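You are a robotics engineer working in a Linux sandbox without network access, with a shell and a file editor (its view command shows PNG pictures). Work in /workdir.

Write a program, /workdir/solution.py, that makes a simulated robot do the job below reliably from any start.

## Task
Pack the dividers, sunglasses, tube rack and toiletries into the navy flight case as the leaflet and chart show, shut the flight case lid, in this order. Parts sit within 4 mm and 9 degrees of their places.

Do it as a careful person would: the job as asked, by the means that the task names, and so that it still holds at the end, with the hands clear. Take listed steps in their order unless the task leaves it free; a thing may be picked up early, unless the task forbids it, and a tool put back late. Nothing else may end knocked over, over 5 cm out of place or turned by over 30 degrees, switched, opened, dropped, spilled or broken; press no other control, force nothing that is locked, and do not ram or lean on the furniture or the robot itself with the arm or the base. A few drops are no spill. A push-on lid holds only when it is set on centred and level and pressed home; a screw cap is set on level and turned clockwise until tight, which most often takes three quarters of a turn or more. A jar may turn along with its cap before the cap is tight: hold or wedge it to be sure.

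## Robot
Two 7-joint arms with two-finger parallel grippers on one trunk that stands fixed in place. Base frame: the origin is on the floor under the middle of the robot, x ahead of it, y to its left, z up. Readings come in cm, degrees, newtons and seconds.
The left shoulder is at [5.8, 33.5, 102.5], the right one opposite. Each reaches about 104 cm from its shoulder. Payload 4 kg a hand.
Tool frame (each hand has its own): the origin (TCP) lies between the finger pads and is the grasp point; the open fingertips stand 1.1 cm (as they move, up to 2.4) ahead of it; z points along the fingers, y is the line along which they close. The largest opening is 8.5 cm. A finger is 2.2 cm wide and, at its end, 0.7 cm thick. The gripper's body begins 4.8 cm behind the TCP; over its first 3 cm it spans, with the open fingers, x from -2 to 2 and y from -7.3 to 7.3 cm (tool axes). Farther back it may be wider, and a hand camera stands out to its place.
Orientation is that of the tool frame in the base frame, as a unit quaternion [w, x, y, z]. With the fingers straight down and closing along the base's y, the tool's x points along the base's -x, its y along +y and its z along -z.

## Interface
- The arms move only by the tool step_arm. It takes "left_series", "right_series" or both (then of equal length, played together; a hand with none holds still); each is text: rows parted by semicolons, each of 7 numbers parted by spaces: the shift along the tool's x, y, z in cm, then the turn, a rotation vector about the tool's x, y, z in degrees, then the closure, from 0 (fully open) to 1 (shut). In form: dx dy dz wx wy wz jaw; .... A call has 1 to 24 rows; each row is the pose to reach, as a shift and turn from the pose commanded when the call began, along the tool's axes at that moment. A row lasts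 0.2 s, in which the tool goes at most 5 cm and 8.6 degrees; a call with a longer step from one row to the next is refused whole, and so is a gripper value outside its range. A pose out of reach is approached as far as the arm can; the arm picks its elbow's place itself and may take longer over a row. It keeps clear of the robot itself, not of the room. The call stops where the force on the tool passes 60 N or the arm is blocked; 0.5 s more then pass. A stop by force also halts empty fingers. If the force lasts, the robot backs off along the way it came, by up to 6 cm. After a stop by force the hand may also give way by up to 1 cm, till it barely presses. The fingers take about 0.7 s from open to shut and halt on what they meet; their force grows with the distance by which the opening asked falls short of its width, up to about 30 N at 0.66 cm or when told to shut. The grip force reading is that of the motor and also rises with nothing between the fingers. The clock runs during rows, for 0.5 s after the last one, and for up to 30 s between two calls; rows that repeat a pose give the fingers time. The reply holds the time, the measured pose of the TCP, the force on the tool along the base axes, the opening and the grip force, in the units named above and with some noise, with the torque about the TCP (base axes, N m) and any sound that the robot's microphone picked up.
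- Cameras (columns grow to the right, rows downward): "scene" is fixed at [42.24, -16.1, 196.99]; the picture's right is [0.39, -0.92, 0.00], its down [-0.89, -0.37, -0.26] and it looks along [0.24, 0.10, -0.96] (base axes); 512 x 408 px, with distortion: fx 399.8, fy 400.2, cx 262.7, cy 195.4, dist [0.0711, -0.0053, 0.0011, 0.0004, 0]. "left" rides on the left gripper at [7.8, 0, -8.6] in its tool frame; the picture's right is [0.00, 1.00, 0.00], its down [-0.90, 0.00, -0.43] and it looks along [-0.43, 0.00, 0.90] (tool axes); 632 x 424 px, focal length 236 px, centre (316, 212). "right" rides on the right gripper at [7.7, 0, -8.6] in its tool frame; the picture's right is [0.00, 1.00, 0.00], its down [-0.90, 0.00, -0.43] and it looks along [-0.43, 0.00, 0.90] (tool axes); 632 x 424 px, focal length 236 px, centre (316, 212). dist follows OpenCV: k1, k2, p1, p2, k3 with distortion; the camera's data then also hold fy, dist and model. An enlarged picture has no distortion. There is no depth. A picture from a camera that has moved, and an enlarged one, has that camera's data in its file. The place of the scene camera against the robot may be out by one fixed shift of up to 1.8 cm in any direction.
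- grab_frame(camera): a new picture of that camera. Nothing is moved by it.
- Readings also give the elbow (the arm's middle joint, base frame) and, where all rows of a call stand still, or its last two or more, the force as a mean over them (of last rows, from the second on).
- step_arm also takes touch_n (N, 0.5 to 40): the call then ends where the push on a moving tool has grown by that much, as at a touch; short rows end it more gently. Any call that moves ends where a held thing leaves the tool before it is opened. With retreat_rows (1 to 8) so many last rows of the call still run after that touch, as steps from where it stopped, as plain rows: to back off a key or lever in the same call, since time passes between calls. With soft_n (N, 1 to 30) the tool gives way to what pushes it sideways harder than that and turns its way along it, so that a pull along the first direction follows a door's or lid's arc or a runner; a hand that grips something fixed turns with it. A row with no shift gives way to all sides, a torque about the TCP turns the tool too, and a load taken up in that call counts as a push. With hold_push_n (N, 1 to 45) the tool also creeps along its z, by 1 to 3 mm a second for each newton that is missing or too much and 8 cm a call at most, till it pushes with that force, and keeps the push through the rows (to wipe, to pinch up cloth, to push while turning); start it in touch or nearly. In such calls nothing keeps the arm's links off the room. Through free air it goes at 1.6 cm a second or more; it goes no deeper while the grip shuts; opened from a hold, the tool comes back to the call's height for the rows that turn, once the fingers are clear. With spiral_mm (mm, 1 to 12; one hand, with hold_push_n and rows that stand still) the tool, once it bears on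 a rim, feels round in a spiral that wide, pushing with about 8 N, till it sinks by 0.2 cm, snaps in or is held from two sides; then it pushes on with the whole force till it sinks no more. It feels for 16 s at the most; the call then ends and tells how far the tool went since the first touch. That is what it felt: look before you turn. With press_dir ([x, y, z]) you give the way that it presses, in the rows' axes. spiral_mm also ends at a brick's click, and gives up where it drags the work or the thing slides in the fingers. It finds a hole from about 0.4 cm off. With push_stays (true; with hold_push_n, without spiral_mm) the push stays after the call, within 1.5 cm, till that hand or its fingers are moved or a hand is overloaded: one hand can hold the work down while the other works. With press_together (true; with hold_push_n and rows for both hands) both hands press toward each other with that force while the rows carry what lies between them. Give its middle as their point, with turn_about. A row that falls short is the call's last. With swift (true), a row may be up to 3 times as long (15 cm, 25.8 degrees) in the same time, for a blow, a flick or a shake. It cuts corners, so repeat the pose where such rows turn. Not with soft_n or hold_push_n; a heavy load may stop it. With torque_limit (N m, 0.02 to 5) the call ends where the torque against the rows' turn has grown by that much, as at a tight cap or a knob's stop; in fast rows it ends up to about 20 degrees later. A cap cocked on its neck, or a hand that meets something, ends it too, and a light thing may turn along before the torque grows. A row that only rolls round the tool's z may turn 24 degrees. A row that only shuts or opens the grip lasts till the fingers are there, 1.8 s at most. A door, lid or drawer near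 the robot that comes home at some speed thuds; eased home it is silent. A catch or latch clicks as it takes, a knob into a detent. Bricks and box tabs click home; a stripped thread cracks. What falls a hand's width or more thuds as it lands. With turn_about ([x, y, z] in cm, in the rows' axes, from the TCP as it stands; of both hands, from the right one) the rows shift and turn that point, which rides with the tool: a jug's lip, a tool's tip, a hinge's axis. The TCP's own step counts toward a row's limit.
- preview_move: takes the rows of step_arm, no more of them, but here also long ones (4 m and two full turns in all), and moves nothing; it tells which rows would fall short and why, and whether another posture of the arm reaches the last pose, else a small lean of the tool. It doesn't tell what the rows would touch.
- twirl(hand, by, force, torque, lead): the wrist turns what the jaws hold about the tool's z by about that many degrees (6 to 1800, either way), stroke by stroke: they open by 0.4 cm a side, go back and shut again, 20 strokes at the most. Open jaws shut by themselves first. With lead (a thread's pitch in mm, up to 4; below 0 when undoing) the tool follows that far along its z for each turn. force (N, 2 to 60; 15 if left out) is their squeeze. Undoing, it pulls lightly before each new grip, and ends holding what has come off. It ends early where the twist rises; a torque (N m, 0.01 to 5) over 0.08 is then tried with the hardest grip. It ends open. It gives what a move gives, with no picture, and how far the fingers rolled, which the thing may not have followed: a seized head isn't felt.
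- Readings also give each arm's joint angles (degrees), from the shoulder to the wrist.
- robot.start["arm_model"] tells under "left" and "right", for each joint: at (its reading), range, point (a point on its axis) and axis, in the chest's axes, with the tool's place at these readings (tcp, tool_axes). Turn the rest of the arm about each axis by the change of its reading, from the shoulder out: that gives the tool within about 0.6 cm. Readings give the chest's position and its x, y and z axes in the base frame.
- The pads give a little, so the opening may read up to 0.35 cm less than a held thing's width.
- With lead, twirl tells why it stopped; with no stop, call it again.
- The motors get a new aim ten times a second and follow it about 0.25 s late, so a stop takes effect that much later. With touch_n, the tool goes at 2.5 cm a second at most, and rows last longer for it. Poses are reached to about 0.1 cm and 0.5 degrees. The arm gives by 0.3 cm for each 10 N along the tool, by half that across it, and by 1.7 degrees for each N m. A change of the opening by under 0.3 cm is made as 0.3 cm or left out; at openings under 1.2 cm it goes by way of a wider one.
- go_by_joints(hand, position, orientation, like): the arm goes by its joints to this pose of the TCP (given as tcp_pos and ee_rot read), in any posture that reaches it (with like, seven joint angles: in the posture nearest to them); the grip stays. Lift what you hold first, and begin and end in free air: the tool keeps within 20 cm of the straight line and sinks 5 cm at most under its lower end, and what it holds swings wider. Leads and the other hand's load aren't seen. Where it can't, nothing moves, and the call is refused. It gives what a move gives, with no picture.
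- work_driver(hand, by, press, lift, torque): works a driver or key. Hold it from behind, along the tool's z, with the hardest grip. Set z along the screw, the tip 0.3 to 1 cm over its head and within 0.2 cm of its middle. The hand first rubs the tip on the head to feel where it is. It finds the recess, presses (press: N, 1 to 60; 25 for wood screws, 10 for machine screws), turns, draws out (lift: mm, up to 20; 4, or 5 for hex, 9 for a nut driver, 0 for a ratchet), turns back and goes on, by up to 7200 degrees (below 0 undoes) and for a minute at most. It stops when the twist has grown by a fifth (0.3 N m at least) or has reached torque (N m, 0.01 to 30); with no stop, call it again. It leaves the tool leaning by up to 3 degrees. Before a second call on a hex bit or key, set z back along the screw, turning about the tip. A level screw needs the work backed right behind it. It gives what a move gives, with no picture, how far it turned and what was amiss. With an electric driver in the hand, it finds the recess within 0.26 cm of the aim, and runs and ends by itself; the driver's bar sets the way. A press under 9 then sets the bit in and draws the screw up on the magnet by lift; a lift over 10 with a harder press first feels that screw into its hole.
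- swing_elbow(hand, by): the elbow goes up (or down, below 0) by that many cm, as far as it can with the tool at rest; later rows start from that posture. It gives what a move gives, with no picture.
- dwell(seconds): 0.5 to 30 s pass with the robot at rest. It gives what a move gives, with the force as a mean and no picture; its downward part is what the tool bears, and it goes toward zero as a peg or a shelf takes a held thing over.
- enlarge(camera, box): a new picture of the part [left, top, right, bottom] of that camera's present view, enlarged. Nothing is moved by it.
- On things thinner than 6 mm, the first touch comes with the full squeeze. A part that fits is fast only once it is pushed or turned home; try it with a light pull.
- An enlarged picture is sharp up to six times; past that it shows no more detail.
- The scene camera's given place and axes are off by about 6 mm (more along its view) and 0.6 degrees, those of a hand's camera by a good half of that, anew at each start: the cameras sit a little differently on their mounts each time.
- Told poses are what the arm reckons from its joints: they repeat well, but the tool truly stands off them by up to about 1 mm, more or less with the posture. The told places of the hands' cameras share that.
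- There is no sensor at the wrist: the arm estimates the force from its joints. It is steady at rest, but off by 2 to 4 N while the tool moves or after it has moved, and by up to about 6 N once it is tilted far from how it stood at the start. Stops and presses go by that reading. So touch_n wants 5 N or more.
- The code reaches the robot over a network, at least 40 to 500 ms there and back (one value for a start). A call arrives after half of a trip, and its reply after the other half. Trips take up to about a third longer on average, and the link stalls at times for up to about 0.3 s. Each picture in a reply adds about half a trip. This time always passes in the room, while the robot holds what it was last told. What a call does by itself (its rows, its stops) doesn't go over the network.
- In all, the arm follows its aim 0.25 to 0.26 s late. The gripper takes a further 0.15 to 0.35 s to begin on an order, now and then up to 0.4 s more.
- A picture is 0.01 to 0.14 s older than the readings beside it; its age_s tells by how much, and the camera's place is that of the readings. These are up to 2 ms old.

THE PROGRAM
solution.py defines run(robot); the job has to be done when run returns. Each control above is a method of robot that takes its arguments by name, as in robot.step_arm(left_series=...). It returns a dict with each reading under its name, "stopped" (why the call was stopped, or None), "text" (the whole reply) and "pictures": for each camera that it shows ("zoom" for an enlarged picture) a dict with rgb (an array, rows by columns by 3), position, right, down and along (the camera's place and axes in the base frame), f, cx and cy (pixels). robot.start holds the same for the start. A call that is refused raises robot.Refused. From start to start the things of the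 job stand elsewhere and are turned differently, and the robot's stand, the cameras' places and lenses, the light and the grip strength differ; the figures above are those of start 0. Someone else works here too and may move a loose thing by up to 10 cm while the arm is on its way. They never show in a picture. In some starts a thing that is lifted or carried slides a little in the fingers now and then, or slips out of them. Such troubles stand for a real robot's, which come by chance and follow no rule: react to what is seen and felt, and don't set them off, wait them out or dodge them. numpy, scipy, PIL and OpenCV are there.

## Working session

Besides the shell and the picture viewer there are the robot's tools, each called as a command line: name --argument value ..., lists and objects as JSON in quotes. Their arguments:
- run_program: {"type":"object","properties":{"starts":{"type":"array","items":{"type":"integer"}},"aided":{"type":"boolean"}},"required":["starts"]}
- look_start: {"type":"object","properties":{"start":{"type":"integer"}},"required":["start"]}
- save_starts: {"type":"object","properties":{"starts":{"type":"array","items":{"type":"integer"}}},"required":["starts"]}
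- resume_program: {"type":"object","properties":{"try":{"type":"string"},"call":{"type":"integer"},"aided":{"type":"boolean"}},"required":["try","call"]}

Start 0 reads:
time: 0.0
left_tcp_pos: [41.81, 19.08, 115.46]
left_ee_rot: [0.001, -0.001, 1.0, 0.0]
left_wrist_force: [0.0, 0.0, 0.0]
left_moment: [0.0, 0.0, 0.0]
left_width: 8.52
left_gripper_force: 0.0
left_joint angles: [-19.3, 16.6, -57.1, 74.6, 14.0, 96.0, 144.7]
left_elbow: [16.59, 37.6, 143.01]
right_tcp_pos: [42.1, -18.49, 113.19]
right_ee_rot: [0.0, 0.001, 1.0, 0.001]
right_wrist_force: [0.0, 0.0, 0.0]
right_moment: [0.0, 0.0, 0.0]
right_width: 8.52
right_gripper_force: 0.1
right_joint angles: [-14.5, 15.5, -49.3, 78.2, 11.6, 91.5, 146.5]
right_elbow: [16.19, -36.41, 143.21]
chest position: [-0.03, 0.0, 102.48]
chest axes: [[1.0, 0.0, 0.0], [0.0, 1.0, 0.0], [0.0, 0.0, 1.0]]
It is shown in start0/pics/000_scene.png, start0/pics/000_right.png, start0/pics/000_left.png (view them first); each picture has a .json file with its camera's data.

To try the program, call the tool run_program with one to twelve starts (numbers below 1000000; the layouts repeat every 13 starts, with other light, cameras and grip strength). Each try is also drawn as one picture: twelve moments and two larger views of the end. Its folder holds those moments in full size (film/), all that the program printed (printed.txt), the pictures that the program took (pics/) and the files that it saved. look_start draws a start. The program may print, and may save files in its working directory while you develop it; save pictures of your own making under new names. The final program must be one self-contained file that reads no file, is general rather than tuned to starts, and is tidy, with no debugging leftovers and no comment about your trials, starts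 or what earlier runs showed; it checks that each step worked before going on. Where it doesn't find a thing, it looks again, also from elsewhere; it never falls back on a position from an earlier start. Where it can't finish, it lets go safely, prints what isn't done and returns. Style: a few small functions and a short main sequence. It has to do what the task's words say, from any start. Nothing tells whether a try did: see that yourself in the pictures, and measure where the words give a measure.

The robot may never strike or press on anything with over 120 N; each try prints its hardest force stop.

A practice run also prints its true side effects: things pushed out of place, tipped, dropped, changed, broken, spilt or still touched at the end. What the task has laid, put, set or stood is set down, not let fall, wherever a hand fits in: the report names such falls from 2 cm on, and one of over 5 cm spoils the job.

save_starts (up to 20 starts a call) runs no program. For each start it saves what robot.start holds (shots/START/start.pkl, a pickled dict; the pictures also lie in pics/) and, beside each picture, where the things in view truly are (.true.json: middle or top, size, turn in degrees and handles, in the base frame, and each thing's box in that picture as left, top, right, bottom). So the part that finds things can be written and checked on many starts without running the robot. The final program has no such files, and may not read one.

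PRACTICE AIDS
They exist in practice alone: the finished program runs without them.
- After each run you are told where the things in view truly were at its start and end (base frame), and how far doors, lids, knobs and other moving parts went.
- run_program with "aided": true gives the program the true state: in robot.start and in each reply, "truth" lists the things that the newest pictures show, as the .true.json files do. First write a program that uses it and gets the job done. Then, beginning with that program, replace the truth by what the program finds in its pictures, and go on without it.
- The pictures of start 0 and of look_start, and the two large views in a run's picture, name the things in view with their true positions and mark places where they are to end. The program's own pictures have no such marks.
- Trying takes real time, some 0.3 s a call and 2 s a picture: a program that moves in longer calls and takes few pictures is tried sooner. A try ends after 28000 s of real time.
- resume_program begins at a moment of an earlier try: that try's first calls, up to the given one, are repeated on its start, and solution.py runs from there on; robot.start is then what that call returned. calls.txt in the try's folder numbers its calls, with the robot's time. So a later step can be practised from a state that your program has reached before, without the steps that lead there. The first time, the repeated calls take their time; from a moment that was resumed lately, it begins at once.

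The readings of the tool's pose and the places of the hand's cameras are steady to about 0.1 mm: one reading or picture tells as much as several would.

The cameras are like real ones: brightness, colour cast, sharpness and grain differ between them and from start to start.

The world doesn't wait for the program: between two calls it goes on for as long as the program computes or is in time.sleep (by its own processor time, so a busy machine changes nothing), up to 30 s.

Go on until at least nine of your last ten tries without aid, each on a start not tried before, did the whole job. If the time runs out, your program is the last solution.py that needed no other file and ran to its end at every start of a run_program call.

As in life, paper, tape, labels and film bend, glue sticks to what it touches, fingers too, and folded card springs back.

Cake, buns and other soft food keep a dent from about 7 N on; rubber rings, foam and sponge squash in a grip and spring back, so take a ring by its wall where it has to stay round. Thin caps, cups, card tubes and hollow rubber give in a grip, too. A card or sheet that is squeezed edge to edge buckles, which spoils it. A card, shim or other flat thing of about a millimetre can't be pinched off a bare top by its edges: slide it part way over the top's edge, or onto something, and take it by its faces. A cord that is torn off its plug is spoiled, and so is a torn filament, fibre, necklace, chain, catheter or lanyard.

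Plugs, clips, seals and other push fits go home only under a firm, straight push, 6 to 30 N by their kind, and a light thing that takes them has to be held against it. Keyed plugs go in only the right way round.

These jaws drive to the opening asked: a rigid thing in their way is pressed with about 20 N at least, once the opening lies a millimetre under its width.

```bash
cd /workdir; ls -laR . | head -50; cat start0/pics/*.json; nproc; free -g; python3 -c "import cv2, scipy, numpy; print(cv2.__version__, scipy.__version__, numpy.__version__)"
```

```text
.:
total 16
drwxr-xr-x  4 agent agent 4096 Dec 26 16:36 .
drwxr-xr-x 22 root  root  4096 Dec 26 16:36 ..
drwxr-xr-x  2 agent agent 4096 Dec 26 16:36 pics
drwxr-xr-x  3 agent agent 4096 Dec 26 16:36 start0

./pics:
total 8
drwxr-xr-x 2 agent agent 4096 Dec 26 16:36 .
drwxr-xr-x 4 agent agent 4096 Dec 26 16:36 ..

./start0:
total 12
drwxr-xr-x 3 agent agent 4096 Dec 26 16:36 .
drwxr-xr-x 4 agent agent 4096 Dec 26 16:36 ..
drwxr-xr-x 2 agent agent 4096 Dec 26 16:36 pics

./start0/pics:
total 1076
drwxr-xr-x 2 agent agent   4096 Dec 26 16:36 .
drwxr-xr-x 3 agent agent   4096 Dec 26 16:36 ..
-rw-r--r-- 1 agent agent    190 Jan  1  1970 000_left.json
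-rw-r--r-- 1 agent agent 388152 Jan  1  1970 000_left.png
-rw-r--r-- 1 agent agent    194 Jan  1  1970 000_right.json
-rw-r--r-- 1 agent agent 341416 Jan  1  1970 000_right.png
-rw-r--r-- 1 agent agent    274 Jan  1  1970 000_scene.json
-rw-r--r-- 1 agent agent 346120 Jan  1  1970 000_scene.png
{"position": [34.03, 19.16, 123.98], "right": [-0.0019, 1.0, 0.0], "down": [0.9022, 0.0018, 0.4311], "along": [0.4311, 0.0008, -0.9022], "f": 236.1, "cx": 316.0, "cy": 212.0, "age_s": 0.035}{"position": [34.44, -18.46, 121.85], "right": [0.0022, 1.0, 0.0015], "down": [0.9028, -0.0027, 0.4301], "along": [0.4302, 0.0004, -0.9028], "f": 236.1, "cx": 316.0, "cy": 212.0, "age_s": 0.039}{"position": [42.24, -16.1, 196.99], "right": [0.3854, -0.9228, 0.0], "down": [-0.8904, -0.3719, -0.2626], "along": [0.2423, 0.1012, -0.9649], "f": 399.8, "cx": 262.7, "cy": 195.4, "fy": 400.2, "dist": [0.0711, -0.0053, 0.0011, 0.0004, 0], "model": "radial", "age_s": 0.017}2
               total        used        free      shared  buff/cache   available
Mem:               3           0           3           0           0           3
Swap:              0           0           0
4.12.0 1.16.1 2.3.5
```

View /workdir/start0/pics/000_scene.png

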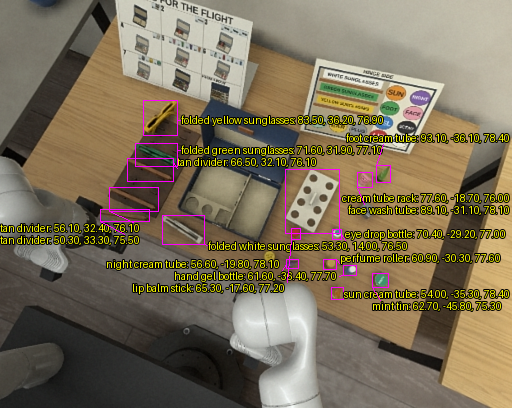

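View /workdir/start0/pics/000_right.png

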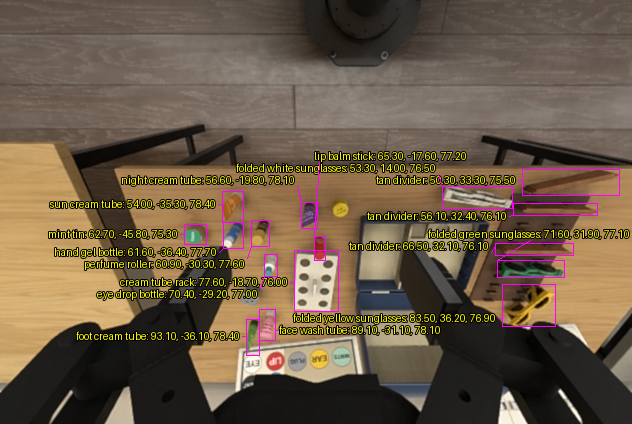

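View /workdir/start0/pics/000_left.png

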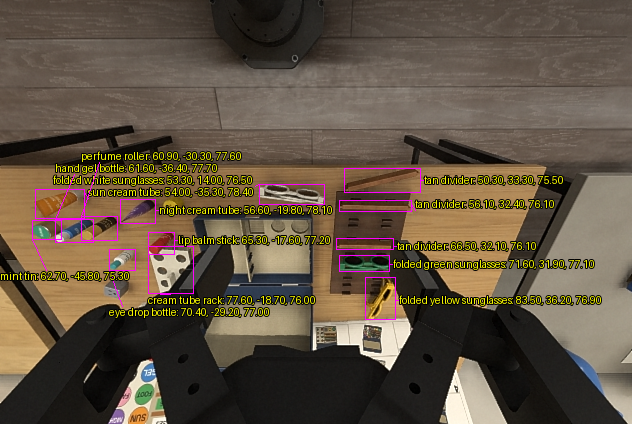

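save_starts --starts '[0,1,2,3,4,5,6,7,8,9,10,11,12]'

```text
shots/0: start.pkl, pics/000_scene.true.json, pics/000_right.true.json, pics/000_left.true.json
shots/1: start.pkl, pics/000_scene.true.json, pics/000_right.true.json, pics/000_left.true.json
shots/2: start.pkl, pics/000_scene.true.json, pics/000_right.true.json, pics/000_left.true.json
shots/3: start.pkl, pics/000_scene.true.json, pics/000_right.true.json, pics/000_left.true.json
shots/4: start.pkl, pics/000_scene.true.json, pics/000_right.true.json, pics/000_left.true.json
shots/5: start.pkl, pics/000_scene.true.json, pics/000_right.true.json, pics/000_left.true.json
shots/6: start.pkl, pics/000_scene.true.json, pics/000_right.true.json, pics/000_left.true.json
shots/7: start.pkl, pics/000_scene.true.json, pics/000_right.true.json, pics/000_left.true.json
shots/8: start.pkl, pics/000_scene.true.json, pics/000_right.true.json, pics/000_left.true.json
shots/9: start.pkl, pics/000_scene.true.json, pics/000_right.true.json, pics/000_left.true.json
shots/10: start.pkl, pics/000_scene.true.json, pics/000_right.true.json, pics/000_left.true.json
shots/11: start.pkl, pics/000_scene.true.json, pics/000_right.true.json, pics/000_left.true.json
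shots/12: start.pkl, pics/000_scene.true.json, pics/000_right.true.json, pics/000_left.true.json
```

```bash
cd /workdir; ls -R shots/0; cat shots/0/pics/000_scene.true.json; python3 -c "
import pickle
d=pickle.load(open('shots/0/start.pkl','rb'))
for k,v in d.items():
    if k=='pictures':
        for c,p in v.items(): print(c,{a:(b if a!='rgb' else b.shape) for a,b in p.items()})
    else: print(k,repr(v))
"
```

```text
shots/0:
pics
start.pkl

shots/0/pics:
000_left.json
000_left.png
000_left.true.json
000_right.json
000_right.png
000_right.true.json
000_scene.json
000_scene.png
000_scene.true.json
{"time_s": 0.0, "things": [{"name": "tan divider", "centre": [56.1, 32.4, 76.1], "size": [15.6, 1.1, 3.0], "yaw": -92.0, "tilt": 0, "foot_top_z": [74.6, 77.6], "box": [109, 187, 158, 211]}, {"name": "tan divider", "centre": [50.3, 33.3, 75.5], "size": [15.6, 1.1, 3.0], "yaw": 104.0, "tilt": 0, "foot_top_z": [74.0, 77.0], "box": [100, 209, 149, 221]}, {"name": "tan divider", "centre": [66.5, 32.1, 76.1], "size": [15.6, 1.1, 3.0], "yaw": -92.0, "tilt": 0, "foot_top_z": [74.6, 77.6], "box": [127, 158, 173, 181]}, {"name": "folded white sunglasses", "centre": [53.3, 14.0, 76.5], "size": [13.8, 2.1, 5.0], "yaw": -99.0, "tilt": 1, "foot_top_z": [74.0, 79.0], "box": [162, 215, 204, 244]}, {"name": "folded green sunglasses", "centre": [71.6, 31.9, 77.1], "size": [13.8, 2.1, 5.0], "yaw": -92.0, "tilt": 1, "foot_top_z": [74.6, 79.6], "box": [135, 143, 177, 166]}, {"name": "folded yellow sunglasses", "centre": [83.5, 36.2, 76.9], "size": [13.8, 2.1, 5.0], "yaw": 163.0, "tilt": 7, "foot_top_z": [73.7, 80.1], "box": [143, 100, 177, 135]}, {"name": "cream tube rack", "centre": [77.6, -18.7, 76.0], "size": [9.8, 18.2, 4.0], "yaw": -95.0, "tilt": 0, "foot_top_z": [74.0, 78.0], "box": [285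, 169, 339, 233]}, {"name": "sun cream tube", "centre": [54.0, -35.3, 78.4], "size": [3.3, 2.4, 8.7], "yaw": 4.0, "tilt": 0, "foot_top_z": [74.0, 82.7], "box": [331, 287, 343, 299]}, {"name": "night cream tube", "centre": [56.6, -19.8, 78.1], "size": [3.3, 2.4, 8.1], "yaw": 118.0, "tilt": 0, "foot_top_z": [74.0, 82.1], "box": [286, 259, 298, 268]}, {"name": "foot cream tube", "centre": [93.1, -36.1, 78.4], "size": [3.3, 2.4, 8.7], "yaw": -179.0, "tilt": 0, "foot_top_z": [74.0, 82.7], "box": [376, 165, 390, 182]}, {"name": "face wash tube", "centre": [89.1, -31.1, 78.1], "size": [3.3, 2.4, 8.1], "yaw": 69.0, "tilt": 0, "foot_top_z": [74.0, 82.1], "box": [357, 172, 372, 187]}, {"name": "hand gel bottle", "centre": [61.6, -36.4, 77.7], "size": [2.4, 2.4, 7.4], "yaw": 165.0, "tilt": 0, "foot_top_z": [74.0, 81.4], "box": [343, 265, 356, 275]}, {"name": "perfume roller", "centre": [60.9, -30.3, 77.6], "size": [2.4, 2.4, 7.2], "yaw": 24.0, "tilt": 0, "foot_top_z": [74.0, 81.2], "box": [323, 259, 336, 269]}, {"name": "lip balm stick", "centre": [65.3, -17.6, 77.2], "size": [2.4, 2.4, 6.4], "yaw": -99.0, "tilt": 0, "foot_top_z": [74.0, 80.4], "box": [291, 228, 300, 239]}, {"name": "eye drop bottle", "centre": [70.4, -29.2, 77.0], "size": [2.4, 2.4, 6.0], "yaw": -74.0, "tilt": 0, "foot_top_z": [74.0, 80.0], "box": [332, 229, 341, 239]}, {"name": "mint tin", "centre": [62.7, -45.8, 75.3], "size": [4.0, 4.0, 2.6], "yaw": -16.0, "tilt": 0, "foot_top_z": [74.0, 76.6], "box": [372, 273, 388, 287]}]}stopped None
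text 'time: 0.0\nleft_tcp_pos: [41.81, 19.08, 115.46]\nleft_ee_rot: [0.001, -0.001, 1.0, 0.0]\nleft_wrist_force: [0.0, 0.0, 0.0]\nleft_moment: [0.0, 0.0, 0.0]\nleft_width: 8.52\nleft_gripper_force: 0.0\nleft_joint angles: [-19.3, 16.6, -57.1, 74.6, 14.0, 96.0, 144.7]\nleft_elbow: [16.59, 37.6, 143.01]\nright_tcp_pos: [42.1, -18.49, 113.19]\nright_ee_rot: [0.0, 0.001, 1.0, 0.001]\nright_wrist_force: [0.0, 0.0, 0.0]\nright_moment: [0.0, 0.0, 0.0]\nright_width: 8.52\nright_gripper_force: 0.1\nright_joint angles: [-14.5, 15.5, -49.3, 78.2, 11.6, 91.5, 146.5]\nright_elbow: [16.19, -36.41, 143.21]\nchest position: [-0.03, 0.0, 102.48]\nchest axes: [[1.0, 0.0, 0.0], [0.0, 1.0, 0.0], [0.0, 0.0, 1.0]]'
time 0.0
left_tcp_pos [41.81, 19.08, 115.46]
left_ee_rot [0.001, -0.001, 1.0, 0.0]
left_wrist_force [0.0, 0.0, 0.0]
left_moment [0.0, 0.0, 0.0]
left_width 8.52
left_gripper_force 0.0
left_joint angles [-19.3, 16.6, -57.1, 74.6, 14.0, 96.0, 144.7]
left_elbow [16.59, 37.6, 143.01]
right_tcp_pos [42.1, -18.49, 113.19]
right_ee_rot [0.0, 0.001, 1.0, 0.001]
right_wrist_force [0.0, 0.0, 0.0]
right_moment [0.0, 0.0, 0.0]
right_width 8.52
right_gripper_force 0.1
right_joint angles [-14.5, 15.5, -49.3, 78.2, 11.6, 91.5, 146.5]
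right_elbow [16.19, -36.41, 143.21]
chest position [-0.03, 0.0, 102.48]
chest axes [[1.0, 0.0, 0.0], [0.0, 1.0, 0.0], [0.0, 0.0, 1.0]]
scene {'position': array([ 42.24, -16.1 , 196.99]), 'right': array([ 0.3854, -0.9228,  0.    ]), 'down': array([-0.8904, -0.3719, -0.2626]), 'along': array([ 0.2423,  0.1012, -0.9649]), 'f': 399.8, 'cx': 262.7, 'cy': 195.4, 'fy': 400.2, 'dist': array([ 0.0711, -0.0053,  0.0011,  0.0004,  0.    ]), 'model': 'radial', 'age_s': 0.017, 'rgb': (408, 512, 3)}
right {'position': array([ 34.44, -18.46, 121.85]), 'right': array([0.0022, 1.    , 0.0015]), 'down': array([ 0.9028, -0.0027,  0.4301]), 'along': array([ 4.302e-01,  4.000e-04, -9.028e-01]), 'f': 236.1, 'cx': 316.0, 'cy': 212.0, 'age_s': 0.039, 'rgb': (424, 632, 3)}
left {'position': array([ 34.03,  19.16, 123.98]), 'right': array([-0.0019,  1.    ,  0.    ]), 'down': array([0.9022, 0.0018, 0.4311]), 'along': array([ 4.311e-01,  8.000e-04, -9.022e-01]), 'f': 236.1, 'cx': 316.0, 'cy': 212.0, 'age_s': 0.035, 'rgb': (424, 632, 3)}
arm_model {'left': {'at': [-19.32, 16.58, -57.07, 74.59, 14.02, 95.98, 144.75], 'range': [[-175.0, 175.0], [-126.0, 126.0], [-175.0, 175.0], [2.0, 145.0], [-175.0, 175.0], [-117.0, 117.0], [-175.0, 175.0]], 'point': [[6.0, 33.0, -12.84], [5.82, 33.51, 0.0], [11.28, 36.1, 20.16], [16.57, 37.59, 40.48], [33.16, 25.16, 42.82], [41.76, 19.09, 43.93], [41.78, 19.08, 27.19]], 'axis': [[0.0, 0.0, -1.0], [-0.3309, 0.9437, 0.0], [0.2693, 0.0944, 0.9584], [0.5792, 0.7792, -0.2395], [0.8133, -0.5722, 0.105], [0.5753, 0.8179, 0.0015], [0.0015, 0.0007, -1.0]], 'slides': [False, False, False, False, False, False, False], 'tcp': [41.8, 19.09, 12.98], 'tool_axes': [[-1.0, -0.0023, -0.0015], [-0.0023, 1.0, 0.0007], [0.0015, 0.0007, -1.0]]}, 'right': {'at': [-14.46, 15.49, -49.27, 78.16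, 11.61, 91.5, 146.47], 'range': [[-175.0, 175.0], [-126.0, 126.0], [-175.0, 175.0], [2.0, 145.0], [-175.0, 175.0], [-117.0, 117.0], [-175.0, 175.0]], 'point': [[6.0, -33.0, -12.84], [5.87, -33.52, 0.0], [11.15, -35.54, 20.27], [16.24, -36.42, 40.68], [33.28, -24.42, 41.38], [42.1, -18.58, 41.66], [42.1, -18.53, 24.92]], 'axis': [[0.0, 0.0, 1.0], [0.2497, 0.9683, 0.0], [-0.2585, 0.0667, -0.9637], [-0.5442, 0.8142, 0.2023], [-0.8342, -0.5508, -0.0273], [-0.551, 0.8345, 0.0012], [-0.0003, -0.0016, 1.0]], 'slides': [False, False, False, False, False, False, False], 'tcp': [42.1, -18.51, 10.71], 'tool_axes': [[-1.0, 0.0016, -0.0003], [0.0016, 1.0, 0.0016], [0.0003, 0.0016, -1.0]]}}
```

```bash
cd /workdir; mkdir -p v; python3 -c "
import cv2,numpy as np
ims=[cv2.imread(f'shots/{i}/pics/000_scene.png') for i in range(13)]
print([i.shape for i in ims])
for k in range(0,13,4):
    a=[cv2.resize(im,(768,612),interpolation=cv2.INTER_CUBIC) for im in ims[k:k+4]]
    while len(a)<4:a.append(a[0]*0)
    cv2.imwrite(f'v/sc{k}.png',np.vstack([np.hstack(a[:2]),np.hstack(a[2:])]))
"
```

```text
[(408, 512, 3), (408, 512, 3), (408, 512, 3), (408, 512, 3), (408, 512, 3), (408, 512, 3), (408, 512, 3), (408, 512, 3), (408, 512, 3), (408, 512, 3), (408, 512, 3), (408, 512, 3), (408, 512, 3)]
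```

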